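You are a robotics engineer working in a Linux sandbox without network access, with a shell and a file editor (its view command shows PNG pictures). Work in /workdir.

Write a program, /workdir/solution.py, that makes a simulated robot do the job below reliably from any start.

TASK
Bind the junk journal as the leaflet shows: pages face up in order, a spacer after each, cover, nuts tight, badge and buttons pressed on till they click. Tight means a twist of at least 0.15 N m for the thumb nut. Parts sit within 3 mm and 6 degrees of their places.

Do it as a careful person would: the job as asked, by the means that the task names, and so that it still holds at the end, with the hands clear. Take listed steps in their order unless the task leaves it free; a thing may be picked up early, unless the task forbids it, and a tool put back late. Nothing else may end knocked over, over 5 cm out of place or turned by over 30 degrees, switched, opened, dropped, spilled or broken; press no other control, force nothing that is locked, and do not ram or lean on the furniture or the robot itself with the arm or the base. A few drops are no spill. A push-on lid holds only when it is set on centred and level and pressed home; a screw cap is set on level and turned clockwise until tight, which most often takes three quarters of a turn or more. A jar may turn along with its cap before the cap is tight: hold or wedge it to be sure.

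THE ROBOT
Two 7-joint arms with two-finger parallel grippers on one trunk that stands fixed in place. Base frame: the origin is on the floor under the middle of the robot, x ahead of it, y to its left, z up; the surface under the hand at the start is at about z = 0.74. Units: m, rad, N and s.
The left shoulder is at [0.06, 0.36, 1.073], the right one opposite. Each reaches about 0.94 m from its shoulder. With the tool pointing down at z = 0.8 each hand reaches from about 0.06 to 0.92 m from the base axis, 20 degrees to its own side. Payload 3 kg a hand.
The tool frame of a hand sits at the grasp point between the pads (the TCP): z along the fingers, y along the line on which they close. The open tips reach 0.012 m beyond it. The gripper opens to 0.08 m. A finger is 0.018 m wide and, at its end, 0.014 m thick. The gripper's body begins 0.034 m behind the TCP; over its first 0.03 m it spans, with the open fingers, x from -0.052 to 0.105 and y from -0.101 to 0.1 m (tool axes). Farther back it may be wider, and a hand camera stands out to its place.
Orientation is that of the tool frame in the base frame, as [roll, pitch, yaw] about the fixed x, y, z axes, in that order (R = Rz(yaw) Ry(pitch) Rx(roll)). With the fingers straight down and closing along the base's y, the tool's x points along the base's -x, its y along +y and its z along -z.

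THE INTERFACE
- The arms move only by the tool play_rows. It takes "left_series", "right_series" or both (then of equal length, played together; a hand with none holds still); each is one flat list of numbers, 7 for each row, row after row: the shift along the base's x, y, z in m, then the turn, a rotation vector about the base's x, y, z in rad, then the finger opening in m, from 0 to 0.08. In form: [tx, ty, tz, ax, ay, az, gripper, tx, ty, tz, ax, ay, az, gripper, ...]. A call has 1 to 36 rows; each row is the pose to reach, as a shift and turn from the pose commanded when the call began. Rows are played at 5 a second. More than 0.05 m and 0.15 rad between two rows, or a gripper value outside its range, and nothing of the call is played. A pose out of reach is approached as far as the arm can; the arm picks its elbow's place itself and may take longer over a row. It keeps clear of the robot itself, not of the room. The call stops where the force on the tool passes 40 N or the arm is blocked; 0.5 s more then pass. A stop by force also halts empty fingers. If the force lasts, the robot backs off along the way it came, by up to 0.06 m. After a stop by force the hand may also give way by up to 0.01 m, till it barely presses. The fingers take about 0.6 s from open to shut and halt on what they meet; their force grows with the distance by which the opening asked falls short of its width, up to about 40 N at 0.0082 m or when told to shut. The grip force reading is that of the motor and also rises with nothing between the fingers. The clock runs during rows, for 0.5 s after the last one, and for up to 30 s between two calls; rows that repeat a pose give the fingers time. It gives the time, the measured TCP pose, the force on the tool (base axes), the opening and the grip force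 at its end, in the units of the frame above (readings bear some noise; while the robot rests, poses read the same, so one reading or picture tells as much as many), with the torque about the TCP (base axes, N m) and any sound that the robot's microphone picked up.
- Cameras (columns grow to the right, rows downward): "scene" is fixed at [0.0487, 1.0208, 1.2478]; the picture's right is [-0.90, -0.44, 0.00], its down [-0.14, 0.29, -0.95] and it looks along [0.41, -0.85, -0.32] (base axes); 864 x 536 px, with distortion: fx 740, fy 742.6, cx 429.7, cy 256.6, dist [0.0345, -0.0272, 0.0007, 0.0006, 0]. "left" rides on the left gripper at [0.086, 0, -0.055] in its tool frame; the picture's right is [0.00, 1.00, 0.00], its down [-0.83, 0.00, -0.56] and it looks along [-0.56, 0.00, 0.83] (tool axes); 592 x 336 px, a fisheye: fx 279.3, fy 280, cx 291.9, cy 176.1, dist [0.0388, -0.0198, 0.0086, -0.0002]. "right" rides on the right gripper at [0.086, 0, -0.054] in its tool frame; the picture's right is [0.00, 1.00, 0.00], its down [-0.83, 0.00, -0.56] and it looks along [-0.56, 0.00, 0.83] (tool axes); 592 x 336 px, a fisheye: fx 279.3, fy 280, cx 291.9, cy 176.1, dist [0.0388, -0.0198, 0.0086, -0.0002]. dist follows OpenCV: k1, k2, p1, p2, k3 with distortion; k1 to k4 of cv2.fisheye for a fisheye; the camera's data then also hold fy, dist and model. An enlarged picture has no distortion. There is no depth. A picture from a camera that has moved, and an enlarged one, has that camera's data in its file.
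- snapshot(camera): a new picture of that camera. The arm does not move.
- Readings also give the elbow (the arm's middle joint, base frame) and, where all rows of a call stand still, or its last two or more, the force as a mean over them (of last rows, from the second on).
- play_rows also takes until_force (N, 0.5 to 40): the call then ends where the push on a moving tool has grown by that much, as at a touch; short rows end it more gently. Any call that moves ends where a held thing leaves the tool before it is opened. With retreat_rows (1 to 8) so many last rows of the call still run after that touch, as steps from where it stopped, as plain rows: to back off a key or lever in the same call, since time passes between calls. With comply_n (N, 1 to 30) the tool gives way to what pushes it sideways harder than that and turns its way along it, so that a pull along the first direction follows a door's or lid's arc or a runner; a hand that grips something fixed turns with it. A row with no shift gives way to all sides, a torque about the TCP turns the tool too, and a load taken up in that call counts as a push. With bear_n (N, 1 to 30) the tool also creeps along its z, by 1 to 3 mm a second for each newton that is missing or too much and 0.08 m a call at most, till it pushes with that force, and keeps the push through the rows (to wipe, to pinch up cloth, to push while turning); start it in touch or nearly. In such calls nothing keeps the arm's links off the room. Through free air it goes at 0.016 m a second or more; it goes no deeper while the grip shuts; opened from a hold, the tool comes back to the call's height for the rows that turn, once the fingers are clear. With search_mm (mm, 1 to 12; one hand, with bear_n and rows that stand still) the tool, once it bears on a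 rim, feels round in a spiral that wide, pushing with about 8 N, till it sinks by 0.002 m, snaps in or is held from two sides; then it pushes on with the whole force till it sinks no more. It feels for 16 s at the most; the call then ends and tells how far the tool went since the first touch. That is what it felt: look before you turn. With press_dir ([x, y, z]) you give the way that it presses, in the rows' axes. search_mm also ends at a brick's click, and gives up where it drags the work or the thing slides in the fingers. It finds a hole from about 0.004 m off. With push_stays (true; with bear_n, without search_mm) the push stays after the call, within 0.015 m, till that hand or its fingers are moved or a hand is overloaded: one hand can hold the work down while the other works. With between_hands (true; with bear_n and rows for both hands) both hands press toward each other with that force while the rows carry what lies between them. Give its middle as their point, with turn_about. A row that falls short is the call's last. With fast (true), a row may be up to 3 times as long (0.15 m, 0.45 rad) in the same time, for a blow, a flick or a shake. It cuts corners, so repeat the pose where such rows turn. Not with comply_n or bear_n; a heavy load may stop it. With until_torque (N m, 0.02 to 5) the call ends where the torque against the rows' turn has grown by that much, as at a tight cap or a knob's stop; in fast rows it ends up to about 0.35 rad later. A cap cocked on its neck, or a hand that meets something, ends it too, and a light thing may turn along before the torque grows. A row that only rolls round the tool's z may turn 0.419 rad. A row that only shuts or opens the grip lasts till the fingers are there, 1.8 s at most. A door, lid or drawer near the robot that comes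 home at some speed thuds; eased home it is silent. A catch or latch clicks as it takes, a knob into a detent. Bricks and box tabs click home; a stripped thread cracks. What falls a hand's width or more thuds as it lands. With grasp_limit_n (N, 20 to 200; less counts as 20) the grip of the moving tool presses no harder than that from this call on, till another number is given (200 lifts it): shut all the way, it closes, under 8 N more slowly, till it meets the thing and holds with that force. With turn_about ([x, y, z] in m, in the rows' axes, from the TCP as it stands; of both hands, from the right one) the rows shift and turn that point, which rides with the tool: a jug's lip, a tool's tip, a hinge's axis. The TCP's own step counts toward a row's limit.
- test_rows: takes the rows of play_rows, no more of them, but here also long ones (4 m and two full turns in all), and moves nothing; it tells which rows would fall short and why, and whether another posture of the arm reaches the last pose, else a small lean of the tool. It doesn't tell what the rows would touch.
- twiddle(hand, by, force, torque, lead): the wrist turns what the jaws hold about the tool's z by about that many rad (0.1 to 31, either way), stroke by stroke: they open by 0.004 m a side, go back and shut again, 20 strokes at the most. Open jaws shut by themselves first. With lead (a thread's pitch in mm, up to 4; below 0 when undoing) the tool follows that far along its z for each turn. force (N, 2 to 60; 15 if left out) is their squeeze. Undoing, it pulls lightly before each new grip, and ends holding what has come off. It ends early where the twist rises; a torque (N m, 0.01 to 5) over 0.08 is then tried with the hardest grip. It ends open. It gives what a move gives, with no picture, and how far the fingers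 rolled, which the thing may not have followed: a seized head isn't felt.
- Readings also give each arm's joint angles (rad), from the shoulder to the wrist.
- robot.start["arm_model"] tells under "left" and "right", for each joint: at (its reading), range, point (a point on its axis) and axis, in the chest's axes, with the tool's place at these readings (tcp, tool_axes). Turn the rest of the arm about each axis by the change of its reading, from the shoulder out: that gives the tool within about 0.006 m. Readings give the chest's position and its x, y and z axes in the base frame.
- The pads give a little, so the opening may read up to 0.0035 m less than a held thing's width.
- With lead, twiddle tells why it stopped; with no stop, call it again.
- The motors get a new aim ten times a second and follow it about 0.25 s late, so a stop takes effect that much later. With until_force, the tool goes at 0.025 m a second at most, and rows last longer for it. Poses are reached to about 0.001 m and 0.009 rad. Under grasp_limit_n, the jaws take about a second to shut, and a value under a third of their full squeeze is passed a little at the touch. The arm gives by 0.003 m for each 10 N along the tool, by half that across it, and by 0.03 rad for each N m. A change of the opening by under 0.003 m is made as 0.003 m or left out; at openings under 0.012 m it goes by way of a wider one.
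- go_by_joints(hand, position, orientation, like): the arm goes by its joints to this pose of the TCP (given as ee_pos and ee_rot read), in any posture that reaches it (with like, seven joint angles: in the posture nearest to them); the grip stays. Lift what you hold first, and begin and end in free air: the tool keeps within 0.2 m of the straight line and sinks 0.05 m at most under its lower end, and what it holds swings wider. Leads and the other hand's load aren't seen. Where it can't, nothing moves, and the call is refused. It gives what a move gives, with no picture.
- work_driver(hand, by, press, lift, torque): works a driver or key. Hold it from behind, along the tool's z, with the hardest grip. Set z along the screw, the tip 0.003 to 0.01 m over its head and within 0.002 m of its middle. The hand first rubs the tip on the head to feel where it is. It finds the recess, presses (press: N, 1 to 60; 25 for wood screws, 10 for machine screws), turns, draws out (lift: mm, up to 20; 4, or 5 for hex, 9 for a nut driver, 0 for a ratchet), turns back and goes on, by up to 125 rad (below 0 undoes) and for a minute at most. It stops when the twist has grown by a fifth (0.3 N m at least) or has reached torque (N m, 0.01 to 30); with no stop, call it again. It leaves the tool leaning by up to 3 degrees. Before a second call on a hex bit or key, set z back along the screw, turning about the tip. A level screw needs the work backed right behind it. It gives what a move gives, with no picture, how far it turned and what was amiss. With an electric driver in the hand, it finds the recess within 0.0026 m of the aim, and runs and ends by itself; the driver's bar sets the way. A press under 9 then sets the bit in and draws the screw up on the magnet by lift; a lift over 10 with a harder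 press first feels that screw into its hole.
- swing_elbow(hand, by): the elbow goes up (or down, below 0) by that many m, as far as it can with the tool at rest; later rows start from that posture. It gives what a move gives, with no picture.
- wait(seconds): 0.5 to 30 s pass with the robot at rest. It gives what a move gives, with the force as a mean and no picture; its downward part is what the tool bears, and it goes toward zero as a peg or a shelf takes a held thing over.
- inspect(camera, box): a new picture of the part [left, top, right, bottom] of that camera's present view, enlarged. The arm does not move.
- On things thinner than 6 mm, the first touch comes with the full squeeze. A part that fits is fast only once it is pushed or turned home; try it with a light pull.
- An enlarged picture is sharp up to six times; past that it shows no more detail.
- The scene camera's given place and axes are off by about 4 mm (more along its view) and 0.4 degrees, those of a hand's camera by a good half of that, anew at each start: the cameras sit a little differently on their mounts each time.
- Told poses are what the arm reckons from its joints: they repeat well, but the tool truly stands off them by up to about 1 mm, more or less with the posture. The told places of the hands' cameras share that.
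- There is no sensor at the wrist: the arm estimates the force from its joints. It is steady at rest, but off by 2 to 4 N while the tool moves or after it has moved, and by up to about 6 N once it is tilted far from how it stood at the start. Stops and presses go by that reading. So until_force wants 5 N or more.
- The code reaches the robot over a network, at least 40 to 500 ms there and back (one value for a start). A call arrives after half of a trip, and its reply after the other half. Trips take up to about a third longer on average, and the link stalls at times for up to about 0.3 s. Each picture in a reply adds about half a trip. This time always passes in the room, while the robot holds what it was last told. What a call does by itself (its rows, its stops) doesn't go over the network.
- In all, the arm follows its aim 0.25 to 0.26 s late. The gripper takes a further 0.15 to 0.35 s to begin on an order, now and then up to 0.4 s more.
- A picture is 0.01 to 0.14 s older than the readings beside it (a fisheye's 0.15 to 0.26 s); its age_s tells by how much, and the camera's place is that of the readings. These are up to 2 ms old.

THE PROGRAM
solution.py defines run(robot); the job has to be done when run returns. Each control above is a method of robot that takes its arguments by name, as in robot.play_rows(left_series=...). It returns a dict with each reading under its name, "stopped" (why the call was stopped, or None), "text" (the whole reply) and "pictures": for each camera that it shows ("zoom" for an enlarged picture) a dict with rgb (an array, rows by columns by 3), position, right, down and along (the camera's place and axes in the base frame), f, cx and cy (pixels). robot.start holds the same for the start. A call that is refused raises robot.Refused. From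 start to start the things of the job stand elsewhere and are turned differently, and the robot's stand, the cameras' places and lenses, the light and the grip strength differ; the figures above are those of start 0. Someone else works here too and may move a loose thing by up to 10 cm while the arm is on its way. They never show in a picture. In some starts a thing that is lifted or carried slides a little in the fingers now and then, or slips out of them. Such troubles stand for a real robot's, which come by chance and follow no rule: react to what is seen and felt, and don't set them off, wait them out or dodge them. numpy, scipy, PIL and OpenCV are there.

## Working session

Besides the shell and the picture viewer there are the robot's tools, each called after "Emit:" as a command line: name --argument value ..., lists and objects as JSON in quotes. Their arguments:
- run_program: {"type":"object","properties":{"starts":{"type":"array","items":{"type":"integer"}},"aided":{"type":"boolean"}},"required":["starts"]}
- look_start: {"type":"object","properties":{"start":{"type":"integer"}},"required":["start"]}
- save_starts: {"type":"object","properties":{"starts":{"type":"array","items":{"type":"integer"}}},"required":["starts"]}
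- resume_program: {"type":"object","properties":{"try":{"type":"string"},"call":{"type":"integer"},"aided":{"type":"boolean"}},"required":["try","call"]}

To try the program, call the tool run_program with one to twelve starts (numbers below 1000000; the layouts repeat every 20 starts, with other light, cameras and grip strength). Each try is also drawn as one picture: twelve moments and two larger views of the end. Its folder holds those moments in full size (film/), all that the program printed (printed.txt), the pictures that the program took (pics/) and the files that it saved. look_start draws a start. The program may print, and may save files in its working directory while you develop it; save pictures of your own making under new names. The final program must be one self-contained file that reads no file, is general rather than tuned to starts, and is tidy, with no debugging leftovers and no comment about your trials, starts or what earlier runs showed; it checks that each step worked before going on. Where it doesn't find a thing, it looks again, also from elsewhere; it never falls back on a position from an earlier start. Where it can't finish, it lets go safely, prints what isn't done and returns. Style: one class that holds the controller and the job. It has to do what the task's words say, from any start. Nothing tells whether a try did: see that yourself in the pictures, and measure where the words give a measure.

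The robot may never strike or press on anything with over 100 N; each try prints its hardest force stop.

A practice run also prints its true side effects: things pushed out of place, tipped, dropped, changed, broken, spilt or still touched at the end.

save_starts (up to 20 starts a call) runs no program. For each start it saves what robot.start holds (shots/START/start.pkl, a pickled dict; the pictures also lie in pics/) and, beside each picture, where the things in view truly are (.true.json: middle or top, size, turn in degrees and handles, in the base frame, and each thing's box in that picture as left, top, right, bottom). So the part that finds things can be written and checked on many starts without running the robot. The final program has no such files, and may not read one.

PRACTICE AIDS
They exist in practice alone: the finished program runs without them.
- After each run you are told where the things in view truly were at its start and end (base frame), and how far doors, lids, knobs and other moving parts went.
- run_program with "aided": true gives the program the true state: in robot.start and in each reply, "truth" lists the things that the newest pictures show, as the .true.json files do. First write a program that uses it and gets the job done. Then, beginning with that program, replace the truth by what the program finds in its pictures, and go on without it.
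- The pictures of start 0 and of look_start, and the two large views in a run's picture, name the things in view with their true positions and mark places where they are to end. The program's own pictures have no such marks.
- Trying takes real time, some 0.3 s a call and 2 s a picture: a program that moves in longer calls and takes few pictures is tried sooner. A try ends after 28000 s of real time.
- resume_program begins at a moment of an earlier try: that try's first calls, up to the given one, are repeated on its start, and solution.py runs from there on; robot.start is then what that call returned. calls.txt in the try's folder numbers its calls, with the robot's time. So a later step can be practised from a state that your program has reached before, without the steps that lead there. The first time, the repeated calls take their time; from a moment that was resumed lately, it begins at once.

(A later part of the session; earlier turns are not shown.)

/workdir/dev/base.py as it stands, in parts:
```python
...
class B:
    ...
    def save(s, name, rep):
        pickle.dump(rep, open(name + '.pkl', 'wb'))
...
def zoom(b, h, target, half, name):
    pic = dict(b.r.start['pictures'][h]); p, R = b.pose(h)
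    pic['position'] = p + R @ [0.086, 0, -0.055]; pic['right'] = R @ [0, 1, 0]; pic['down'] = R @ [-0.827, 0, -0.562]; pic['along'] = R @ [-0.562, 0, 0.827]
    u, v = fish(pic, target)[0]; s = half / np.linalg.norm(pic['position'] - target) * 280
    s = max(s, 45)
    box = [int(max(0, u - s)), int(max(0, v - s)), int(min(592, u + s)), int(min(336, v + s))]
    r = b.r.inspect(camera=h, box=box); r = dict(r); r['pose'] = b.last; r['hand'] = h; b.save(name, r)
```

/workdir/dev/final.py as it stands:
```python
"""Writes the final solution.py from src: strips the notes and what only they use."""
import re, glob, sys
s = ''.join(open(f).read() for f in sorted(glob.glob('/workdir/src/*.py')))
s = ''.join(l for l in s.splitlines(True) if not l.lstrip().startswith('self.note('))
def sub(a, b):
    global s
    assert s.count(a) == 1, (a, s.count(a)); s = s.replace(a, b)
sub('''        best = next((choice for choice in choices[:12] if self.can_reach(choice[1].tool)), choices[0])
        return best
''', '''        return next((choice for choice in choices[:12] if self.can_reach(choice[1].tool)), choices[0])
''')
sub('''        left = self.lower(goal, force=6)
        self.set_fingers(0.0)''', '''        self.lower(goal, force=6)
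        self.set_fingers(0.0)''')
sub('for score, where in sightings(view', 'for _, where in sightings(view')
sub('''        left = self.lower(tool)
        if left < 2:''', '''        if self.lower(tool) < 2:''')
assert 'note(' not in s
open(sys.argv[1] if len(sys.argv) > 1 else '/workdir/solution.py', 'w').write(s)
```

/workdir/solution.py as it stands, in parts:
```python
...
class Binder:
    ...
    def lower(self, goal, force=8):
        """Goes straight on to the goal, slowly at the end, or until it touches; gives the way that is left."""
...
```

Emit:
run_program --starts '[820,903,906,910,914,917,918,919]' --aided true

```text
start 820: the program ran to its end; ended at 614 s after 349 calls; force stops 0; side effects: none; picture: runs/035_start820/film.png
truly, at the start (base frame, m): blue page middle [0.67, 0.175, 0.758], turned -90.0 degrees; spacer strip middle [0.505, 0.275, 0.757], turned -90.0 degrees; red page middle [0.67, -0.185, 0.758], turned -90.0 degrees; spacer strip middle [0.505, 0.225, 0.757], turned -90.0 degrees; yellow page middle [0.656, 0.09, 0.758], turned -94.0 degrees; spacer strip middle [0.505, 0.175, 0.757], turned -90.0 degrees; green page middle [0.655, 0.271, 0.758], turned -92.0 degrees; spacer strip middle [0.505, 0.125, 0.757], turned -90.0 degrees; purple page middle [0.68, -0.357, 0.758], turned -86.0 degrees; spacer strip middle [0.505, 0.075, 0.757], turned -90.0 degrees; front cover middle [0.675, -0.269, 0.758], turned -83.0 degrees; thumb nut middle [0.57, 0.024, 0.746], turned -37.0 degrees; thumb nut middle [0.51, -0.116, 0.746], turned -78.0 degrees; mask badge middle [0.535, -0.463, 0.744], turned -122.0 degrees; bone button middle [0.553, -0.294, 0.744], turned -8.0 degrees; bone button middle [0.434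, -0.232, 0.744], turned -112.0 degrees
truly, at the end (base frame, m): blue page middle [0.63, -0.05, 0.764], turned -90.0 degrees; spacer strip middle [0.631, -0.031, 0.765], turned -89.0 degrees; red page middle [0.67, -0.185, 0.758], turned -90.0 degrees; spacer strip middle [0.505, 0.225, 0.757], turned -90.0 degrees; yellow page middle [0.656, 0.09, 0.758], turned -94.0 degrees; spacer strip middle [0.505, 0.175, 0.757], turned -90.0 degrees; green page middle [0.655, 0.271, 0.758], turned -92.0 degrees; spacer strip middle [0.505, 0.125, 0.757], turned -90.0 degrees; purple page middle [0.68, -0.357, 0.758], turned -86.0 degrees; spacer strip middle [0.505, 0.075, 0.757], turned -90.0 degrees; front cover middle [0.631, -0.051, 0.773], turned -90.0 degrees; thumb nut middle [0.57, 0.024, 0.746], turned -37.0 degrees; thumb nut middle [0.51, -0.116, 0.746], turned -78.0 degrees; mask badge middle [0.631, -0.06, 0.776], turned -89.0 degrees; bone button middle [0.584, -0.062, 0.777], turned 53.0 degrees; bone button middle [0.678, -0.062, 0.777], turned -159.0 degrees
The journal is bound.

start 903: the program ran to its end; ended at 453 s after 280 calls; force stops 0; side effects: none; picture: runs/035_start903/film.png
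truly, at the start (base frame, m): blue page middle [0.571, 0.069, 0.758], turned -92.0 degrees; spacer strip middle [0.405, 0.175, 0.757], turned -90.0 degrees; red page middle [0.565, -0.292, 0.758], turned -90.0 degrees; spacer strip middle [0.405, 0.125, 0.757], turned -90.0 degrees; yellow page middle [0.57, -0.015, 0.758], turned -90.0 degrees; spacer strip middle [0.405, 0.075, 0.757], turned -90.0 degrees; green page middle [0.563, 0.164, 0.758], turned -95.0 degrees; spacer strip middle [0.405, 0.025, 0.757], turned -90.0 degrees; purple page middle [0.57, -0.465, 0.758], turned -90.0 degrees; spacer strip middle [0.405, -0.025, 0.757], turned -90.0 degrees; front cover middle [0.564, -0.381, 0.758], turned -86.0 degrees; thumb nut middle [0.628, -0.081, 0.746], turned 59.0 degrees; thumb nut middle [0.339, -0.397, 0.746], turned -175.0 degrees; mask badge middle [0.541, -0.226, 0.744], turned -63.0 degrees; bone button middle [0.368, -0.204, 0.744], turned 132.0 degrees; bone button middle [0.414, -0.319, 0.744], turned 21.0 degrees
truly, at the end (base frame, m): blue page middle [0.53, -0.15, 0.764], turned -90.0 degrees; spacer strip middle [0.53, -0.131, 0.765], turned -90.0 degrees; red page middle [0.565, -0.292, 0.758], turned -90.0 degrees; spacer strip middle [0.405, 0.125, 0.757], turned -90.0 degrees; yellow page middle [0.57, -0.015, 0.758], turned -90.0 degrees; spacer strip middle [0.405, 0.075, 0.757], turned -90.0 degrees; green page middle [0.563, 0.164, 0.758], turned -95.0 degrees; spacer strip middle [0.405, 0.025, 0.757], turned -90.0 degrees; purple page middle [0.57, -0.465, 0.758], turned -90.0 degrees; spacer strip middle [0.405, -0.025, 0.757], turned -90.0 degrees; front cover middle [0.53, -0.15, 0.773], turned -90.0 degrees; thumb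 nut middle [0.628, -0.081, 0.746], turned 59.0 degrees; thumb nut middle [0.339, -0.397, 0.746], turned -175.0 degrees; mask badge middle [0.53, -0.159, 0.776], turned -90.0 degrees; bone button middle [0.483, -0.161, 0.777], turned -174.0 degrees; bone button middle [0.577, -0.161, 0.777], turned -30.0 degrees
The journal is bound.

start 906: the program ran to its end; ended at 975 s after 556 calls; force stops 3, the hardest at 40 N; side effects: none; picture: runs/035_start906/film.png
truly, at the start (base frame, m): blue page middle [0.526, 0.169, 0.758], turned -84.0 degrees; spacer strip middle [0.355, 0.275, 0.757], turned -90.0 degrees; red page middle [0.52, -0.185, 0.758], turned -90.0 degrees; spacer strip middle [0.355, 0.225, 0.757], turned -90.0 degrees; yellow page middle [0.508, 0.089, 0.758], turned -91.0 degrees; spacer strip middle [0.355, 0.175, 0.757], turned -90.0 degrees; green page middle [0.537, 0.255, 0.758], turned -95.0 degrees; spacer strip middle [0.355, 0.125, 0.757], turned -90.0 degrees; purple page middle [0.509, -0.367, 0.758], turned -94.0 degrees; spacer strip middle [0.355, 0.075, 0.757], turned -90.0 degrees; front cover middle [0.515, -0.281, 0.758], turned -87.0 degrees; thumb nut middle [0.413, -0.227, 0.746], turned -26.0 degrees; thumb nut middle [0.35, -0.16, 0.746], turned 69.0 degrees; mask badge middle [0.411, -0.167, 0.744], turned 136.0 degrees; bone button middle [0.276, -0.309, 0.744], turned 45.0 degrees; bone button middle [0.405, -0.322, 0.744], turned -99.0 degrees
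truly, at the end (base frame, m): blue page middle [0.48, -0.05, 0.764], turned -90.0 degrees; spacer strip middle [0.48, -0.031, 0.765], turned -90.0 degrees; red page middle [0.52, -0.185, 0.758], turned -90.0 degrees; spacer strip middle [0.355, 0.225, 0.757], turned -90.0 degrees; yellow page middle [0.508, 0.089, 0.758], turned -91.0 degrees; spacer strip middle [0.355, 0.175, 0.757], turned -90.0 degrees; green page middle [0.537, 0.255, 0.758], turned -95.0 degrees; spacer strip middle [0.355, 0.125, 0.757], turned -90.0 degrees; purple page middle [0.509, -0.367, 0.758], turned -94.0 degrees; spacer strip middle [0.355, 0.075, 0.757], turned -90.0 degrees; front cover middle [0.48, -0.05, 0.773], turned -89.0 degrees; thumb nut middle [0.413, -0.227, 0.746], turned -26.0 degrees; thumb nut middle [0.35, -0.16, 0.746], turned 69.0 degrees; mask badge middle [0.48, -0.059, 0.776], turned -89.0 degrees; bone button middle [0.527, -0.061, 0.777], turned -34.0 degrees; bone button middle [0.433, -0.062, 0.777], turned -19.0 degrees
The badge got away.
The journal is bound.

start 910: the program ran to its end; ended at 1732 s after 902 calls; force stops 0; side effects: none; picture: runs/035_start910/film.png
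truly, at the start (base frame, m): blue page middle [0.56, 0.032, 0.758], turned -89.0 degrees; spacer strip middle [0.405, 0.125, 0.757], turned -90.0 degrees; red page middle [0.557, -0.335, 0.758], turned -91.0 degrees; spacer strip middle [0.405, 0.075, 0.757], turned -90.0 degrees; yellow page middle [0.558, -0.055, 0.758], turned -88.0 degrees; spacer strip middle [0.405, 0.025, 0.757], turned -90.0 degrees; green page middle [0.573, 0.111, 0.758], turned -91.0 degrees; spacer strip middle [0.405, -0.025, 0.757], turned -90.0 degrees; purple page middle [0.57, -0.515, 0.758], turned -90.0 degrees; spacer strip middle [0.405, -0.075, 0.757], turned -90.0 degrees; front cover middle [0.579, -0.428, 0.758], turned -100.0 degrees; thumb nut middle [0.445, -0.497, 0.746], turned 158.0 degrees; thumb nut middle [0.36, -0.226, 0.746], turned 143.0 degrees; mask badge middle [0.443, -0.349, 0.744], turned -46.0 degrees; bone button middle [0.551, -0.266, 0.744], turned 101.0 degrees; bone button middle [0.416, -0.603, 0.744], turned 93.0 degrees
truly, at the end (base frame, m): blue page middle [0.531, -0.2, 0.764], turned -90.0 degrees; spacer strip middle [0.531, -0.181, 0.765], turned -90.0 degrees; red page middle [0.557, -0.335, 0.758], turned -91.0 degrees; spacer strip middle [0.405, 0.075, 0.757], turned -90.0 degrees; yellow page middle [0.558, -0.055, 0.758], turned -88.0 degrees; spacer strip middle [0.405, 0.025, 0.757], turned -90.0 degrees; green page middle [0.573, 0.111, 0.758], turned -91.0 degrees; spacer strip middle [0.405, -0.025, 0.757], turned -90.0 degrees; purple page middle [0.57, -0.515, 0.758], turned -90.0 degrees; spacer strip middle [0.405, -0.075, 0.757], turned -90.0 degrees; front cover middle [0.531, -0.2, 0.773], turned -89.0 degrees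; thumb nut middle [0.445, -0.497, 0.746], turned 158.0 degrees; thumb nut middle [0.36, -0.226, 0.746], turned 143.0 degrees; mask badge middle [0.531, -0.209, 0.776], turned -88.0 degrees; bone button middle [0.578, -0.211, 0.777], turned -36.0 degrees; bone button middle [0.422, -0.598, 0.744], turned 95.0 degrees
Stopped: the button could not be fitted. Not fitted: button.

start 914: the program ran to its end; ended at 1666 s after 790 calls; force stops 3, the hardest at 40 N; side effects: none; picture: runs/035_start914/film.png
truly, at the start (base frame, m): blue page middle [0.554, 0.028, 0.758], turned -96.0 degrees; spacer strip middle [0.405, 0.125, 0.757], turned -90.0 degrees; red page middle [0.574, -0.328, 0.758], turned -89.0 degrees; spacer strip middle [0.405, 0.075, 0.757], turned -90.0 degrees; yellow page middle [0.563, -0.058, 0.758], turned -97.0 degrees; spacer strip middle [0.405, 0.025, 0.757], turned -90.0 degrees; green page middle [0.57, 0.115, 0.758], turned -90.0 degrees; spacer strip middle [0.405, -0.025, 0.757], turned -90.0 degrees; purple page middle [0.555, -0.518, 0.758], turned -96.0 degrees; spacer strip middle [0.405, -0.075, 0.757], turned -90.0 degrees; front cover middle [0.568, -0.431, 0.758], turned -91.0 degrees; thumb nut middle [0.437, -0.375, 0.746], turned -131.0 degrees; thumb nut middle [0.47, -0.307, 0.746], turned -136.0 degrees; mask badge middle [0.679, -0.56, 0.744], turned 11.0 degrees; bone button middle [0.435, -0.428, 0.744], turned -18.0 degrees; bone button middle [0.393, -0.252, 0.744], turned 48.0 degrees
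truly, at the end (base frame, m): blue page middle [0.531, -0.2, 0.764], turned -90.0 degrees; spacer strip middle [0.531, -0.181, 0.765], turned -91.0 degrees; red page middle [0.574, -0.328, 0.758], turned -89.0 degrees; spacer strip middle [0.405, 0.075, 0.757], turned -90.0 degrees; yellow page middle [0.563, -0.058, 0.758], turned -97.0 degrees; spacer strip middle [0.405, 0.025, 0.757], turned -90.0 degrees; green page middle [0.57, 0.115, 0.758], turned -90.0 degrees; spacer strip middle [0.405, -0.025, 0.757], turned -90.0 degrees; purple page middle [0.555, -0.518, 0.758], turned -96.0 degrees; spacer strip middle [0.405, -0.075, 0.757], turned -90.0 degrees; front cover middle [0.53, -0.2, 0.773], turned -90.0 degrees; thumb nut middle [0.437, -0.375, 0.746], turned -131.0 degrees; thumb nut middle [0.47, -0.307, 0.746], turned -136.0 degrees; mask badge middle [0.53, -0.209, 0.776], turned -90.0 degrees; bone button middle [0.483, -0.211, 0.777], turned 36.0 degrees; bone button middle [0.577, -0.211, 0.777], turned -2.0 degrees
The journal is bound.

start 917: the program ran to its end; ended at 1110 s after 550 calls; force stops 1, the hardest at 40 N; side effects: none; picture: runs/035_start917/film.png
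truly, at the start (base frame, m): blue page middle [0.659, 0.071, 0.758], turned -86.0 degrees; spacer strip middle [0.505, 0.175, 0.757], turned -90.0 degrees; red page middle [0.683, -0.295, 0.758], turned -92.0 degrees; spacer strip middle [0.505, 0.125, 0.757], turned -90.0 degrees; yellow page middle [0.679, -0.008, 0.758], turned -91.0 degrees; spacer strip middle [0.505, 0.075, 0.757], turned -90.0 degrees; green page middle [0.681, 0.164, 0.758], turned -91.0 degrees; spacer strip middle [0.505, 0.025, 0.757], turned -90.0 degrees; purple page middle [0.67, -0.465, 0.758], turned -90.0 degrees; spacer strip middle [0.505, -0.025, 0.757], turned -90.0 degrees; front cover middle [0.669, -0.384, 0.758], turned -85.0 degrees; thumb nut middle [0.572, -0.068, 0.746], turned 67.0 degrees; thumb nut middle [0.442, -0.375, 0.746], turned -172.0 degrees; mask badge middle [0.507, -0.509, 0.744], turned 130.0 degrees; bone button middle [0.527, -0.325, 0.744], turned 30.0 degrees; bone button middle [0.42, -0.062, 0.744], turned -158.0 degrees
truly, at the end (base frame, m): blue page middle [0.631, -0.149, 0.764], turned -90.0 degrees; spacer strip middle [0.631, -0.13, 0.765], turned -90.0 degrees; red page middle [0.683, -0.295, 0.758], turned -92.0 degrees; spacer strip middle [0.505, 0.125, 0.757], turned -90.0 degrees; yellow page middle [0.679, -0.008, 0.758], turned -91.0 degrees; spacer strip middle [0.505, 0.075, 0.757], turned -90.0 degrees; green page middle [0.681, 0.164, 0.758], turned -91.0 degrees; spacer strip middle [0.505, 0.025, 0.757], turned -90.0 degrees; purple page middle [0.67, -0.465, 0.758], turned -90.0 degrees; spacer strip middle [0.505, -0.025, 0.757], turned -90.0 degrees; front cover middle [0.631, -0.15, 0.773], turned -89.0 degrees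; thumb nut middle [0.572, -0.068, 0.746], turned 67.0 degrees; thumb nut middle [0.442, -0.375, 0.746], turned -172.0 degrees; mask badge middle [0.631, -0.159, 0.776], turned -90.0 degrees; bone button middle [0.678, -0.16, 0.777], turned -91.0 degrees; bone button middle [0.584, -0.161, 0.777], turned -112.0 degrees
The button got away.
The journal is bound.

start 918: the program ran to its end; ended at 2133 s after 1070 calls; force stops 3, the hardest at 40 N; side effects: none; picture: runs/035_start918/film.png
truly, at the start (base frame, m): blue page middle [0.755, 0.181, 0.758], turned -94.0 degrees; spacer strip middle [0.605, 0.275, 0.757], turned -90.0 degrees; red page middle [0.755, -0.186, 0.758], turned -85.0 degrees; spacer strip middle [0.605, 0.225, 0.757], turned -90.0 degrees; yellow page middle [0.778, 0.081, 0.758], turned -85.0 degrees; spacer strip middle [0.605, 0.175, 0.757], turned -90.0 degrees; green page middle [0.76, 0.272, 0.758], turned -89.0 degrees; spacer strip middle [0.605, 0.125, 0.757], turned -90.0 degrees; purple page middle [0.786, -0.361, 0.758], turned -96.0 degrees; spacer strip middle [0.605, 0.075, 0.757], turned -90.0 degrees; front cover middle [0.773, -0.27, 0.758], turned -95.0 degrees; thumb nut middle [0.518, -0.002, 0.746], turned 100.0 degrees; thumb nut middle [0.526, -0.307, 0.746], turned 38.0 degrees; mask badge middle [0.609, -0.093, 0.744], turned 80.0 degrees; bone button middle [0.808, -0.453, 0.744], turned -48.0 degrees; bone button middle [0.591, -0.032, 0.744], turned 54.0 degrees
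truly, at the end (base frame, m): blue page middle [0.729, -0.05, 0.764], turned -90.0 degrees; spacer strip middle [0.729, -0.031, 0.765], turned -90.0 degrees; red page middle [0.755, -0.186, 0.758], turned -85.0 degrees; spacer strip middle [0.605, 0.225, 0.757], turned -90.0 degrees; yellow page middle [0.778, 0.081, 0.758], turned -85.0 degrees; spacer strip middle [0.605, 0.175, 0.757], turned -90.0 degrees; green page middle [0.76, 0.272, 0.758], turned -89.0 degrees; spacer strip middle [0.605, 0.125, 0.757], turned -90.0 degrees; purple page middle [0.786, -0.361, 0.758], turned -96.0 degrees; spacer strip middle [0.605, 0.075, 0.757], turned -90.0 degrees; front cover middle [0.729, -0.05, 0.773], turned -91.0 degrees; thumb nut middle [0.518, -0.002, 0.746], turned 100.0 degrees; thumb nut middle [0.526, -0.307, 0.746], turned 38.0 degrees; mask badge middle [0.729, -0.059, 0.776], turned -92.0 degrees; bone button middle [0.808, -0.453, 0.744], turned -48.0 degrees; bone button middle [0.588, -0.034, 0.744], turned 45.0 degrees
The blue page got away.
The blue page got away.
Stopped: the button could not be fitted. Not fitted: button, button.

start 919: the program ran to its end; ended at 1168 s after 579 calls; force stops 1, the hardest at 40 N; side effects: none; picture: runs/035_start919/film.png
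truly, at the start (base frame, m): blue page middle [0.668, 0.08, 0.758], turned -80.0 degrees; spacer strip middle [0.505, 0.175, 0.757], turned -90.0 degrees; red page middle [0.67, -0.283, 0.758], turned -84.0 degrees; spacer strip middle [0.505, 0.125, 0.757], turned -90.0 degrees; yellow page middle [0.675, -0.013, 0.758], turned -88.0 degrees; spacer strip middle [0.505, 0.075, 0.757], turned -90.0 degrees; green page middle [0.67, 0.168, 0.758], turned -92.0 degrees; spacer strip middle [0.505, 0.025, 0.757], turned -90.0 degrees; purple page middle [0.675, -0.469, 0.758], turned -86.0 degrees; spacer strip middle [0.505, -0.025, 0.757], turned -90.0 degrees; front cover middle [0.687, -0.373, 0.758], turned -83.0 degrees; thumb nut middle [0.757, -0.085, 0.746], turned 160.0 degrees; thumb nut middle [0.454, -0.136, 0.746], turned -122.0 degrees; mask badge middle [0.494, -0.349, 0.744], turned 77.0 degrees; bone button middle [0.45, -0.087, 0.744], turned 128.0 degrees; bone button middle [0.563, -0.304, 0.744], turned -144.0 degrees
truly, at the end (base frame, m): blue page middle [0.631, -0.15, 0.764], turned -90.0 degrees; spacer strip middle [0.631, -0.131, 0.765], turned -91.0 degrees; red page middle [0.67, -0.283, 0.758], turned -84.0 degrees; spacer strip middle [0.505, 0.125, 0.757], turned -90.0 degrees; yellow page middle [0.675, -0.013, 0.758], turned -88.0 degrees; spacer strip middle [0.505, 0.075, 0.757], turned -90.0 degrees; green page middle [0.67, 0.168, 0.758], turned -92.0 degrees; spacer strip middle [0.505, 0.025, 0.757], turned -90.0 degrees; purple page middle [0.675, -0.469, 0.758], turned -86.0 degrees; spacer strip middle [0.505, -0.025, 0.757], turned -90.0 degrees; front cover middle [0.63, -0.15, 0.773], turned -90.0 degrees;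 thumb nut middle [0.757, -0.085, 0.746], turned 160.0 degrees; thumb nut middle [0.454, -0.136, 0.746], turned -122.0 degrees; mask badge middle [0.63, -0.159, 0.776], turned -90.0 degrees; bone button middle [0.583, -0.161, 0.777], turned -176.0 degrees; bone button middle [0.677, -0.161, 0.777], turned 174.0 degrees
The cover got away.
The journal is bound.
```

```bash
cd /workdir; cp old/solution_033.py solution.py; cat > dev/stud.py <<'EOF'
import re, sys
for s in sys.argv[2:]:
    out = []; on = False
    for l in open(f'/workdir/runs/{sys.argv[1]}_start{s}/log.txt'):
        if '===== badge' in l: on = True
        if not on: continue
        b = l.split('] ', 1)[1].strip(); nums = [float(x) for x in re.findall(r'-?\d+\.?\d*(?:e-?\d+)?', b)]
        if b.startswith('====='): out.append('\n ' + l.split(' ')[0][1:] + ' =' + b[6:])
        elif b.startswith('TRIAL'): out.append('\n   T(%.1f,%.1f)' % tuple(nums))
        elif b.startswith('FINAL'): out.append('\n   F(%.1f,%.1f)' % tuple(nums))
        elif b.startswith('FOUND'): out.append(b[6:7])
        elif b.startswith('down at'): out.append('%.1f' % nums[4])
        elif b.startswith('pressed'): out.append('P%d(%.1f,%.1f,%.1f)%s' % (*nums[:4], '!' if 'snap' in b else ''))
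        elif b.startswith('held'): out.append('h[%.1f,%.1f,%.0f]' % (nums[0], nums[2], nums[4]))
        elif b.startswith('put down'): out.append('PUT')
        elif b.startswith('SLIP'): out.append('SLIP')
        elif b.startswith('PLAY') and 'snap' not in b: out.append('STOP')
    t = ' '.join(out)
    t = re.sub(r'(h\[[^\]]*\] )+(h\[[^\]]*\])', r'\2', t)
    print('==', s, '\n'.join(x[:420] for x in t.split('\n')[:14]))
EOF
python3 dev/stud.py 035 820 903 906 910 914 917 918 919
```

```text
== 820 
 220 =badge h[0.8,-14.5,-1] 
   T(-0.0,-0.0) 0.8 T h[-0.3,-13.7,1] 
   T(-0.3,1.1) 3.6 3.7 1.4 T h[-0.3,-13.7,1] 
   T(-0.0,1.7) 3.8 3.7 3.7 3.7 4.0 3.7 3.7 1.6 T 
   F(-1.2,-0.7) h[-0.4,-13.7,2] 3.9 4.0 3.8 4.0 3.9 4.0 1.2 P12(0.5,1.2,0.4) P21(1.1,1.9,-0.8)! 
 511 =button 
   F(-0.7,-1.2) h[-0.6,-13.8,1] 0.4 P12(-0.2,1.3,-3.5)! 
 567 =button 
   F(0.4,1.4) h[0.5,-13.4,-3] 0.5 P12(1.2,-0.5,-2.6)!
== 903 
 208 =badge PUT h[1.2,-14.5,-1] 
   T(0.0,0.0) 0.7 T h[0.2,-13.7,1] 
   T(-1.2,0.1) 1.2 T h[0.7,-14.1,-0] 
   T(-1.3,-1.0) 0.8 T 
   F(-0.9,-1.0) h[0.2,-13.7,1] 1.4 P12(0.7,0.3,-0.1) P21(0.9,0.9,-0.8)! 
 331 =button 
   F(1.3,0.6) h[0.4,-13.4,0] 0.3 P12(-0.2,0.4,-2.6)! 
 366 =button 
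   F(-0.1,1.4) h[-0.0,-11.6,-0] 1.0 P12(0.0,-0.6,-0.5) P21(0.1,-0.5,-0.7) P30(0.1,-0.6,-0.8) h[-0.1,-11.6,-1] 1.3 STOP P12(-2.9,-2.7,-0.0) STOP P21(-0.9,-0.7,-0.5) P30(-2.9,-0.7,-1.4)!
== 906 
 186 =badge PUT STOP SLIP 
 217 =badge h[-1.0,-14.5,1] 
   T(0.0,0.0) 0.7 T h[-0.8,-14.6,1] 
   T(1.1,0.5) 3.1 0.9 T h[-0.6,-14.7,1] 
   T(0.1,1.7) 3.4 3.3 0.5 T 
   F(1.2,0.8) h[-0.5,-14.8,0] 3.0 0.6 P12(-0.4,0.5,-0.4) P21(-0.1,0.5,-1.4)! 
 348 =button PUT 
   F(0.9,-1.0) h[1.9,-12.8,-2] 0.5 P12(0.1,0.3,-2.2) P21(0.0,0.5,-2.5) P30(-0.3,0.7,-3.0) h[1.8,-12.7,-2] 0.2 P12(-0.6,0.9,-1.3)! 
 433 =button 
   F(-0.4,1.3) h[-0.1,-12.6,-2] 0.1 P12(0.1,-0.4,-1.4) P21(0.6,-0.7,-1.4) P30(1.1,-0.7,-1.8) h[-0.1,-12.6,-2] 0.7 P12(-0.8,-0.1,-1.5) STOP P21(0.9,-1.1,-1.2) STOP P30(0.4,-3.5,-1.3) h[-0.1,-12.5,-3] 1.9 P12(0.5,-0.5,-1.6) P21(0.7,-0.5,-1.8) STOP P30(0.6,-0.7,-1.4) h[-0.2,-12.5,-3] 0.7 STOP P12(-0.0,-3.5,-0.9) STOP P21(0.2,-3.3,-1.4) STOP P30(0.5,-0.1,-1.1) PUT 
 596 =button 
   F(-0.4,1.3) h[0.4,-12.5,-1] 0.5 P12(0.5,-0.4,-1.2) P21(0.7,-0.5,-1.7) STOP P30(0.9,-0.7,-0.4) h[0.4,-12.5,-2] 0.3 STOP P12(0.2,-3.8,-0.9) STOP P21(-0.8,-2.9,-1.4) STOP P30(-1.3,-1.4,-1.5) h[0.4,-12.4,-2] 0.7 P12(0.6,-0.3,-1.1) P21(0.9,-0.5,-1.6) P30(1.1,-0.7,-2.0) h[0.3,-12.4,-2] 0.6 P12(1.0,-1.5,-1.1) P21(-0.5,-4.0,-1.1) P30(-2.6,-2.9,-0.3) PUT 
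 754 =button 
== 910 
 201 =badge h[-0.0,-13.0,2] 
   T(0.0,0.0) 4.7 1.8 T h[1.6,-14.3,1] 
   T(1.2,-0.1) 0.7 T h[1.5,-14.2,1] 
   T(0.6,-1.6) 3.2 3.2 3.3 3.2 3.4 1.0 T 
   F(1.1,-0.9) h[0.7,-13.4,1] 4.1 1.5 P12(-0.6,0.5,-0.0)! 
 350 =button 
   F(-1.4,-0.3) h[1.7,-12.7,-2] 0.3 P12(1.2,1.1,-2.3) P21(1.4,1.3,-2.4) P30(1.5,1.5,-2.5) h[1.5,-12.5,-1] 0.4 STOP P12(3.3,-0.6,-1.5) STOP P21(0.4,-0.8,-2.0) P30(2.3,-0.4,-2.5)! 
 454 =button 
   F(0.9,-1.0) h[0.8,-13.0,-3] 0.9 P12(0.8,0.1,-1.9) P21(1.1,-0.1,-2.0) P30(1.3,-0.0,-2.2) h[0.7,-12.9,-4] 0.8 STOP P12(2.2,0.6,-0.9) STOP P21(-0.4,2.1,-1.5) STOP P30(1.4,0.4,-1.7) h[0.7,-12.8,-4] 0.1 P12(0.7,0.5,-1.6) P21(1.3,0.4,-1.6) P30(1.9,0.2,-1.8) h[0.6,-12.7,-4] 0.7 STOP P12(2.3,1.7,-1.1) STOP P21(0.2,3.0,-1.4) STOP P30(1.1,0.5,-1.4) PUT 
 614 =button 
   F(0.9,-1.0) h[0.6,-13.1,-3] 0.5 P12(0.6,0.5,-1.9) P21(0.7,0.5,-2.1) P30(0.8,0.3,-2.3) h[0.5,-13.0,-4] 0.5 STOP P12(2.5,1.9,-1.0) STOP P21(2.4,2.1,-1.3) STOP P30(0.3,1.2,-1.9) h[0.5,-12.9,-5] 0.8 P12(0.6,0.1,-1.7) P21(0.9,-0.1,-1.8) P30(1.2,-0.1,-1.9) h[0.5,-12.9,-5] 0.2 STOP P12(-0.5,2.0,-1.4) STOP P21(1.3,1.2,-1.5) STOP P30(0.5,1.1,-2.0) PUT 
 776 =button 
   F(0.9,-1.0) h[0.2,-12.7,-3] 0.5 P12(0.6,0.4,-1.7) P21(0.8,0.4,-1.8) P30(1.1,0.2,-1.9) h[0.0,-12.6,-3] 0.7 STOP P12(1.8,2.8,-0.7) STOP P21(0.0,2.9,-1.2) STOP P30(0.6,0.8,-1.8) h[-0.1,-12.5,-3] 0.6 P12(0.1,0.2,-1.4) P21(0.3,0.1,-1.5) P30(0.6,-0.0,-1.6) h[-0.2,-12.4,-4] 0.5 STOP P12(1.7,1.2,-0.5) STOP P21(-0.7,2.2,-0.9) STOP P30(0.9,0.7,-1.2) PUT 
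== 914 
 222 =badge h[0.6,-13.7,2] 
   T(-0.0,0.0) 1.3 T h[0.5,-13.7,2] 
   T(-0.5,1.1) 1.4 T h[0.3,-13.6,2] 
   T(-1.6,-0.4) 1.7 T 
   F(0.1,-1.4) h[0.2,-13.6,2] 4.2 4.3 4.3 4.2 4.0 4.2 4.2 1.5 P12(-0.9,1.4,0.5) P21(-0.1,1.5,-0.1)! 
 429 =button 
   F(0.2,-1.4) h[1.2,-13.0,-2] 0.2 P12(0.6,0.5,-2.8)! 
 476 =button 
   F(-0.6,1.2) h[0.4,-13.1,-2] 0.4 P12(-0.1,-0.7,-1.4) P21(0.2,-0.7,-1.7) P30(0.4,-0.9,-1.9) h[0.4,-12.9,-4] 0.6 STOP P12(-1.1,-3.2,-0.7) STOP P21(-2.2,-1.5,-1.6) STOP P30(0.3,-1.8,-1.4) h[0.9,-12.8,-9] PUT 
 581 =button 
   F(-0.6,1.2) h[0.9,-12.6,-2] 0.1 P12(0.4,-0.2,-1.9) P21(0.4,-0.3,-1.8) P30(0.8,-0.5,-1.8) h[0.6,-12.5,-2] 1.1 STOP P12(-1.3,-1.6,-1.4) STOP P21(-2.2,-1.2,-1.5) STOP P30(0.3,-0.3,-1.6) h[1.2,-12.3,-7] 0.8 P12(0.1,-0.7,-0.7) P21(0.3,-0.9,-0.7) P30(0.7,-0.6,-0.8) h[1.0,-12.1,-7] 0.6 P12(-1.7,1.8,-0.5) P21(-0.9,-2.1,-0.5) P30(-2.9,-1.2,-0.5) PUT 
 786 =button 
   F(-0.6,1.2) h[0.1,-12.4,-2] 0.6 P12(-0.1,-0.3,-1.2) P21(0.2,-0.4,-1.4) P30(0.3,-0.4,-1.5) h[-0.1,-12.3,-2] 0.9 STOP P12(-1.1,-2.6,-1.1) STOP P21(-1.1,-1.6,-1.0) STOP P30(0.6,-1.5,-1.1) h[0.3,-12.2,-5] 0.6 P12(0.5,0.3,-0.4) P21(0.6,0.1,-0.9) STOP P30(0.6,-0.5,0.1) h[0.1,-12.1,-5] 0.8 STOP P12(-1.8,0.6,-0.1) P21(-0.8,0.3,-0.6) STOP P30(0.3,-1.4,-0.4) PUT 
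== 917 
 236 =badge PUT h[1.8,-16.0,1] 
   T(-0.0,0.0) 0.7 T h[1.9,-16.1,1] 
   T(1.0,0.7) 3.0 3.0 3.2 3.0 3.0 2.9 3.1 3.0 0.2 T h[1.8,-16.0,1] 
   T(-0.2,-1.7) 0.5 T 
   F(-1.4,-0.3) h[1.4,-15.8,1] 1.1 P12(1.8,0.3,-0.3) P21(2.8,0.8,-2.1)! 
 479 =button 
   F(0.3,-1.4) h[0.7,-13.3,1] 0.3 P12(0.2,0.8,-3.2) P21(0.4,1.4,-3.1) P30(0.4,1.7,-3.2) h[0.6,-13.2,5] 0.8 STOP P12(1.4,-1.2,-1.6) STOP P21(0.9,-2.0,-2.0) STOP P30(-0.5,-0.7,-2.3) h[0.6,-13.2,10] PUT 
 599 =button 
   F(0.3,-1.4) STOP SLIP 
 621 =button 
   F(0.3,-1.4) h[1.9,-13.3,1] 0.5 P12(0.4,0.6,-2.7) P21(0.5,0.7,-3.0) STOP P30(0.3,1.2,-2.5) h[1.8,-13.3,5] 0.1 P12(0.2,-0.3,-1.7) STOP P21(0.2,-1.7,-1.6) STOP P30(0.3,1.8,-1.9) h[1.7,-13.2,9] PUT 
 776 =button 
   F(0.3,-1.4) h[0.1,-13.2,0] 0.3 P12(0.2,0.7,-2.8)! 
== 918 
 488 =badge h[-1.3,-14.0,1] 
   T(0.0,-0.0) 3.5 1.5 T h[-1.4,-14.0,1] 
   T(0.7,0.9) 4.0 3.7 3.8 4.0 3.6 3.8 3.9 1.5 T h[-1.4,-13.9,1] 
   T(1.6,-0.7) 4.1 4.1 4.0 4.1 3.8 4.0 3.9 3.8 4.1 4.0 4.1 4.0 4.0 3.9 4.1 4.1 3.5 4.0 F 
   F(-0.6,1.3) h[-1.5,-13.9,2] 4.0 3.8 1.6 P12(0.8,-0.1,0.4) P21(0.8,-0.4,-0.8)! 
 872 =button 
   F(0.4,1.3) h[-0.1,-13.2,1] 0.5 P12(1.1,0.8,-1.8) P21(1.3,1.3,-2.9) P30(1.5,1.5,-3.1) h[-0.3,-13.2,5] 0.1 STOP P12(0.2,0.4,-0.9) STOP P21(2.5,-1.6,-1.6) STOP P30(2.0,-2.3,-2.1) h[-0.6,-13.2,11] PUT 
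 982 =button 
   F(0.4,1.3) h[0.8,-13.4,-0] 1.6 P12(0.3,0.5,0.9) P21(1.4,1.3,-3.0) P30(1.6,1.7,-3.1) h[0.6,-13.4,3] 0.5 STOP P12(0.4,0.0,-1.5) STOP P21(0.5,-0.4,-1.8) STOP P30(2.8,-1.0,-2.1) h[0.4,-13.3,5] 1.8 P12(0.8,1.5,1.2) P21(1.0,1.8,0.1) STOP P30(2.1,1.1,-2.0) h[1.5,-13.3,1] 0.3 STOP P12(2.3,-3.0,-2.2) STOP P21(2.2,0.5,-2.4) STOP P30(2.2,-2.5,-2.5) PUT 
 1158 =button 
   F(0.4,1.3) h[-0.7,-12.2,1] 1.4 P12(0.8,0.6,-1.4) P21(1.1,1.1,-1.7) P30(1.2,1.4,-1.8) h[-0.7,-12.3,1] 0.4 STOP P12(0.7,-3.2,-1.0) STOP P21(1.1,0.6,-1.4) STOP P30(0.7,-2.1,-1.6) h[-0.6,-12.3,1] 0.2 P12(0.7,0.4,-1.7) P21(1.1,1.1,-1.9) P30(1.3,1.3,-2.2) h[-0.6,-12.3,1] 0.7 STOP P12(-0.5,-1.2,-0.9) STOP P21(0.4,-1.0,-1.2) STOP P30(2.1,-1.4,-1.5) PUT 
 1316 =button 
   F(0.4,1.3) h[-0.3,-12.8,0] 0.2 P12(1.2,0.3,-2.0) P21(1.5,1.3,-2.3) P30(1.7,1.6,-2.5) h[-0.3,-12.8,1] 0.3 STOP P12(0.1,0.1,-1.3) STOP P21(0.1,-0.3,-1.5) STOP P30(2.3,-1.4,-2.1) h[-0.3,-12.8,2] 1.0 P12(1.3,0.3,-1.8) P21(1.5,0.8,-2.1) P30(1.6,1.3,-2.3) h[-0.3,-12.8,2] -0.0 P12(3.0,-1.7,-1.8) STOP P21(1.2,0.6,-1.5) STOP P30(2.9,-1.1,-2.3) PUT 
== 919 
 245 =badge h[-1.1,-13.9,1] 
   T(-0.0,0.0) 1.3 T h[-1.1,-13.9,1] 
   T(0.5,1.1) 3.5 3.4 1.2 T h[-1.1,-13.8,2] 
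   T(0.1,1.7) 3.8 3.5 3.7 3.6 3.7 3.7 3.5 3.6 1.3 T 
   F(-1.3,0.5) h[-1.2,-13.8,2] 1.6 P12(0.8,0.5,0.4) P21(1.5,0.4,-0.7)! 
 458 =button STOP 
   F(-0.4,-1.3) h[0.6,-12.7,-1] -0.0 P12(0.1,1.5,-1.8) P21(0.4,2.1,-2.1) P30(0.7,2.5,-2.2) h[0.5,-12.6,-1] 0.0 STOP P12(0.4,3.1,-1.3) STOP P21(0.3,0.0,-1.6) STOP P30(0.5,3.1,-1.8) h[0.3,-12.5,-0] 0.4 P12(0.2,1.9,-1.8) P21(0.9,2.4,-1.9) P30(0.9,2.5,-2.0) h[0.2,-12.4,-0] -0.1 P12(1.2,0.5,-1.6) STOP P21(0.2,3.0,-0.8) STOP P30(0.4,0.3,-1.1) PUT 
 630 =button 
   F(-0.4,-1.3) h[-0.8,-13.6,0] 0.3 P12(0.3,1.0,-2.9) P21(-0.1,2.1,-3.0) P30(0.4,2.7,-3.2) h[-1.0,-13.5,5] 0.3 P12(2.6,1.2,-2.7) STOP P21(0.7,-0.6,-2.0) STOP P30(1.0,3.3,-2.3) h[-1.4,-13.4,9] PUT 
 741 =button 
   F(-0.4,-1.3) h[0.5,-12.9,-1] 0.2 P12(-0.2,1.8,-1.9) P21(-0.1,2.7,-2.1) P30(0.2,3.0,-2.3) h[0.4,-12.9,-0] 0.6 STOP P12(-0.7,2.7,-1.3) STOP P21(-0.0,-0.1,-1.9) P30(-0.1,2.9,-1.6)! 
 832 =button 
   F(-0.3,1.4) h[1.1,-12.9,-2] 0.6 P12(0.1,-0.6,-1.9) P21(0.4,-0.9,-1.9) P30(0.5,-1.0,-2.1) h[1.0,-12.8,-4] 0.7 P12(-2.5,-1.3,-2.0) STOP P21(-2.7,-2.1,-1.8) STOP P30(-1.9,0.1,-1.6) h[0.4,-11.7,-9] PUT 
```

```bash
cd /workdir; python3 - <<'EOF'
import re, glob
for run in ('022', '025'):
    for d in sorted(glob.glob(f'/workdir/runs/{run}_start*')):
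        out = []; on = False
        for l in open(d + '/log.txt'):
            if '===== button' in l: on = True
            if not on: continue
            b = l.split('] ', 1)[-1].strip(); nums = [float(x) for x in re.findall(r'-?\d+\.?\d*(?:e-?\d+)?', b)]
            if b.startswith('====='): out.append('|')
            elif b.startswith('down at'): out.append('d%.1f' % nums[2])
            elif b.startswith('pressed'): out.append('P%d(%.1f)%s' % (nums[0], nums[3], '!' if 'snap' in b else ''))
            elif b.startswith('held'): out.append('h[%.1f]' % nums[2])
            elif b.startswith('put down'): out.append('PUT')
            elif b.startswith('SLIP'): out.append('SLIP')
        print(d[-12:], re.sub(r'(h\[[^\]]*\] )+(h\[[^\]]*\])', r'\2', ' '.join(out))[:200])
EOF
echo; echo "seconds from the last twiddle to the end in the two unlogged batches:"; for d in runs/032_start* runs/033_start*; do awk -v d=${d##*start} '$4=="twiddle"{t=$2} {e=$2} END{printf "%s:%d ", d, e-t}' $d/calls.txt; done
```

```text
022_start500 | h[-12.5] d0.7 P12(-0.5)! | h[-13.5] d0.8 P12(-0.8)!
022_start501 | h[-12.7] d0.8 P12(-0.2)! | h[-12.3] d0.9 P12(-0.8)!
022_start502 | h[-12.9] d0.6 P12(-0.3)! | h[-12.5] d4.4 P12(-1.4)!
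022_start503 | h[-12.9] d0.6 P12(-0.4)! | h[-12.8] d0.9 P12(-0.4)!
022_start504 | h[-13.2] d0.6 P12(-0.9)! | h[-12.7] d1.0 P12(-1.0)!
022_start505 | h[-12.9] d0.8 P12(-0.6)! | h[-12.7] d0.9 P12(-0.4)!
022_start506 | h[-13.1] d0.6 P12(-0.7)! | PUT h[-11.4] PUT | h[-13.7] d0.8 P12(-1.2)!
022_start507 
022_start508 | h[-12.8] d0.8 P12(-0.4)! | h[-13.4] d0.9 P12(-0.6)!
022_start509 | h[-12.8] d0.4 P12(-1.0)! | h[-12.8] d0.9 P12(-0.2)!
022_start510 | PUT h[-12.9] d0.5 P12(-0.8)! | h[-12.7] d0.7 P12(-1.2)!
022_start511 | h[-12.7] d0.6 P12(-0.7)! | h[-10.8] PUT | h[-12.1] d0.6 P12(-0.8)!
025_start612 | h[-12.7] d0.5 P12(-1.6)! | PUT h[-12.6] d1.0 P12(-0.3)!
025_start613 | h[-13.7] d0.8 P12(-0.8)! | h[-12.9] d1.0 P12(-0.4)!
025_start614 | h[-12.1] d0.7 P12(-0.8)! | h[-10.0] PUT | h[-11.1] PUT | h[-10.4] PUT | h[-10.2] PUT | h[-12.7] d0.9 P12(-1.1)!
025_start615 | h[-13.4] d0.8 P12(-0.5)! | h[-13.1] d0.9 P12(-0.2)!
025_start616 | h[-12.6] d1.0 P12(-0.2)! | h[-11.9] d1.3 P12(0.2)!
025_start617 | h[-12.9] d0.4 P12(-0.5)! | h[-12.9] d0.7 P12(-0.8)!
025_start618 | h[-13.5] d0.5 P12(-0.6)! | h[-13.2] d1.1 P12(-0.3)!
025_start619 | h[-13.2] d0.8 P12(-0.3)! | h[-10.6] PUT | h[-10.9] PUT | h[-11.1] PUT | h[-11.4] PUT | h[-10.6] PUT | h[-10.9] PUT | h[-12.8] d1.0 P12(-0.4)!
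025_start626 | h[-13.1] d0.8 P12(-0.7)! | PUT h[-13.3] d0.6 P12(-0.4)!
025_start627 | h[-11.8] d1.3 P12(0.2)! | h[-10.8] PUT | h[-11.6] PUT | h[-12.8] d4.5 P12(-0.7)!
025_start628 | h[-13.2] d0.8 P12(-0.5)! | h[-12.8] d0.8 P12(-1.1)!
025_start631 | h[-13.2] d0.4 P12(-0.7)! | h[-12.4] d1.1 P12(-1.1)!

seconds from the last twiddle to the end in the two unlogged batches:
808:158 809:174 810:199 811:212 812:199 813:161 814:189 815:218 816:165 817:414 818:242 819:182 820:670 821:167 822:162 823:244 824:246 825:155 826:232 827:166 838:235 839:198 846:237 851:163 
```

```bash
cd /workdir; python3 - <<'EOF'
import glob
from PIL import Image, ImageDraw
f = sorted(glob.glob('/workdir/runs/032_start817/pics/*zoom.png'), key=lambda p: int(p.split('/')[-1].split('_')[0]))[-48:]
cols = 12; w, h = 150, 160
sheet = Image.new('RGB', (cols*w, h*4), 'white')
for i, p in enumerate(f):
    im = Image.open(p).convert('RGB'); im.thumbnail((w, h)); im = im.point(lambda v: int(255*(v/255)**0.7))
    ImageDraw.Draw(im).text((2, 2), p.split('/')[-1].split('_')[0], fill='cyan')
    sheet.paste(im, (w*(i % cols), h*(i//cols)))
sheet.save('/workdir/dev/sheet.png')
EOF
```

```text
(no output)
```

View /workdir/dev/sheet.png

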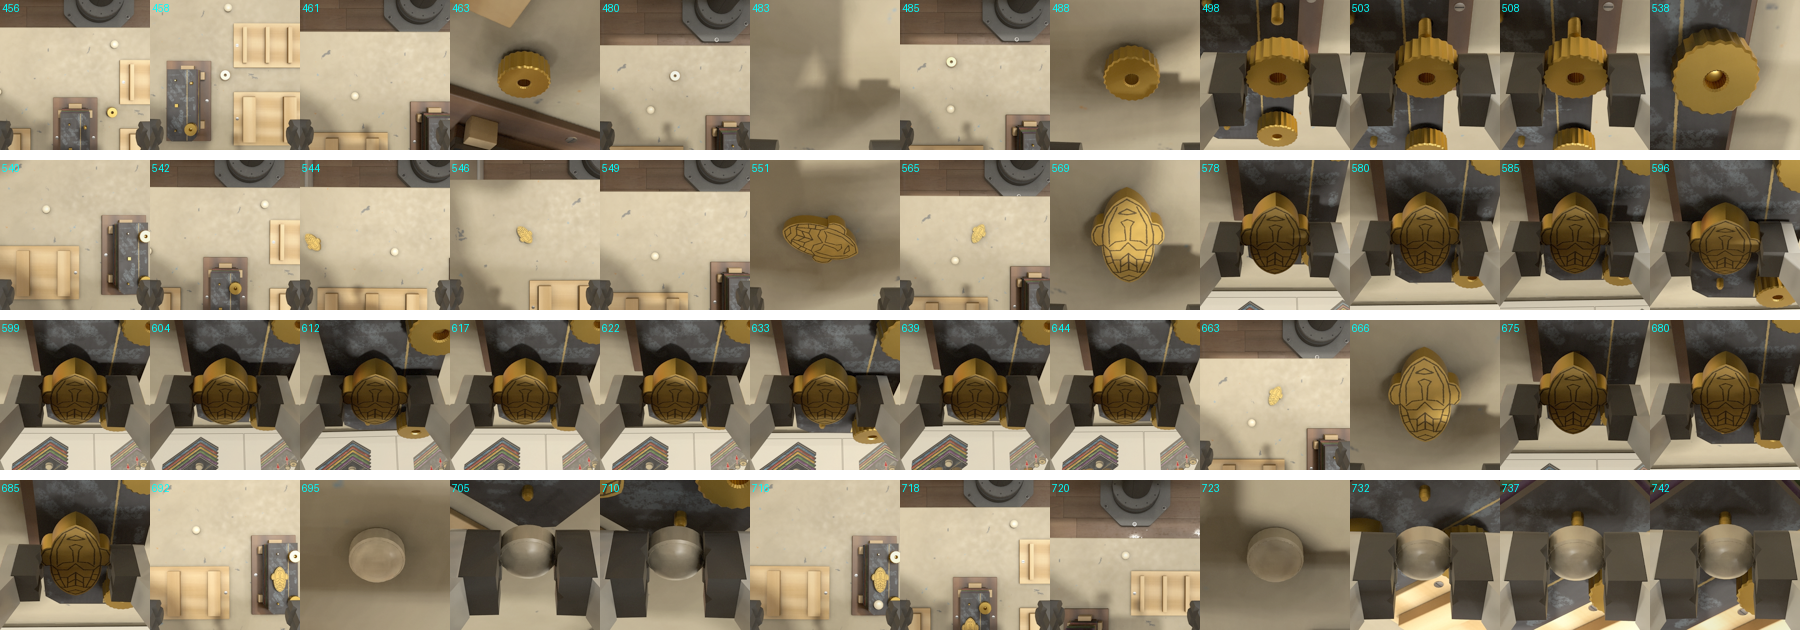

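```bash
cd /workdir; python3 - <<'EOF'
s = open('/workdir/dev/final.py').read()
s = s.replace("assert 'note(' not in s", """sub('''            left = self.lower(goal, force=6)
            if left < 2.2:''', '''            if self.lower(goal, force=6) < 2.2:''')
assert 'note(' not in s""")
open('/workdir/dev/final.py', 'w').write(s)
EOF
python3 dev/final.py && python3 -m py_compile solution.py && diff old/solution_033.py solution.py; grep -n -E "open\(|pickle|truth|note\(|TRIAL" solution.py; cp solution.py old/solution_036.py
```

```text
1535a1536,1546
>     def find_stud(self, seat):
>         """Sets the part in the hand lightly on its seat, and then round it; tells whether it has sunk over the stud."""
>         for x, y in [(0, 0), *circle(0, 0, -1.0, 6), *circle(0, 0, -2.0, 10), (0, 0)]:
>             goal = pose(x, y) @ seat @ inv(self.held)
>             if self.tool()[2, 3] < goal[2, 3] + 8:
>                 self.lift(7, pace=4.0)
>                 self.settle(pose(z=8) @ goal)
>             if self.lower(goal, force=6) < 2.2:
>                 return True
>         return False
> 
1543c1554
<             self.lower(seat @ inv(self.held), force=6)
---
>             options = {} if self.find_stud(seat) and attempt % 2 == 0 else {"search_mm": 3}
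1546c1557
<                     self.play([self.tool()] * 8, bear_n=force, **({"search_mm": 3} if attempt % 2 else {}))
---
>                     self.play([self.tool()] * 8, bear_n=force, **options)
1550c1561
<             self.lift(8, pace=4.0)
---
>             self.lift(18, pace=4.0)
```

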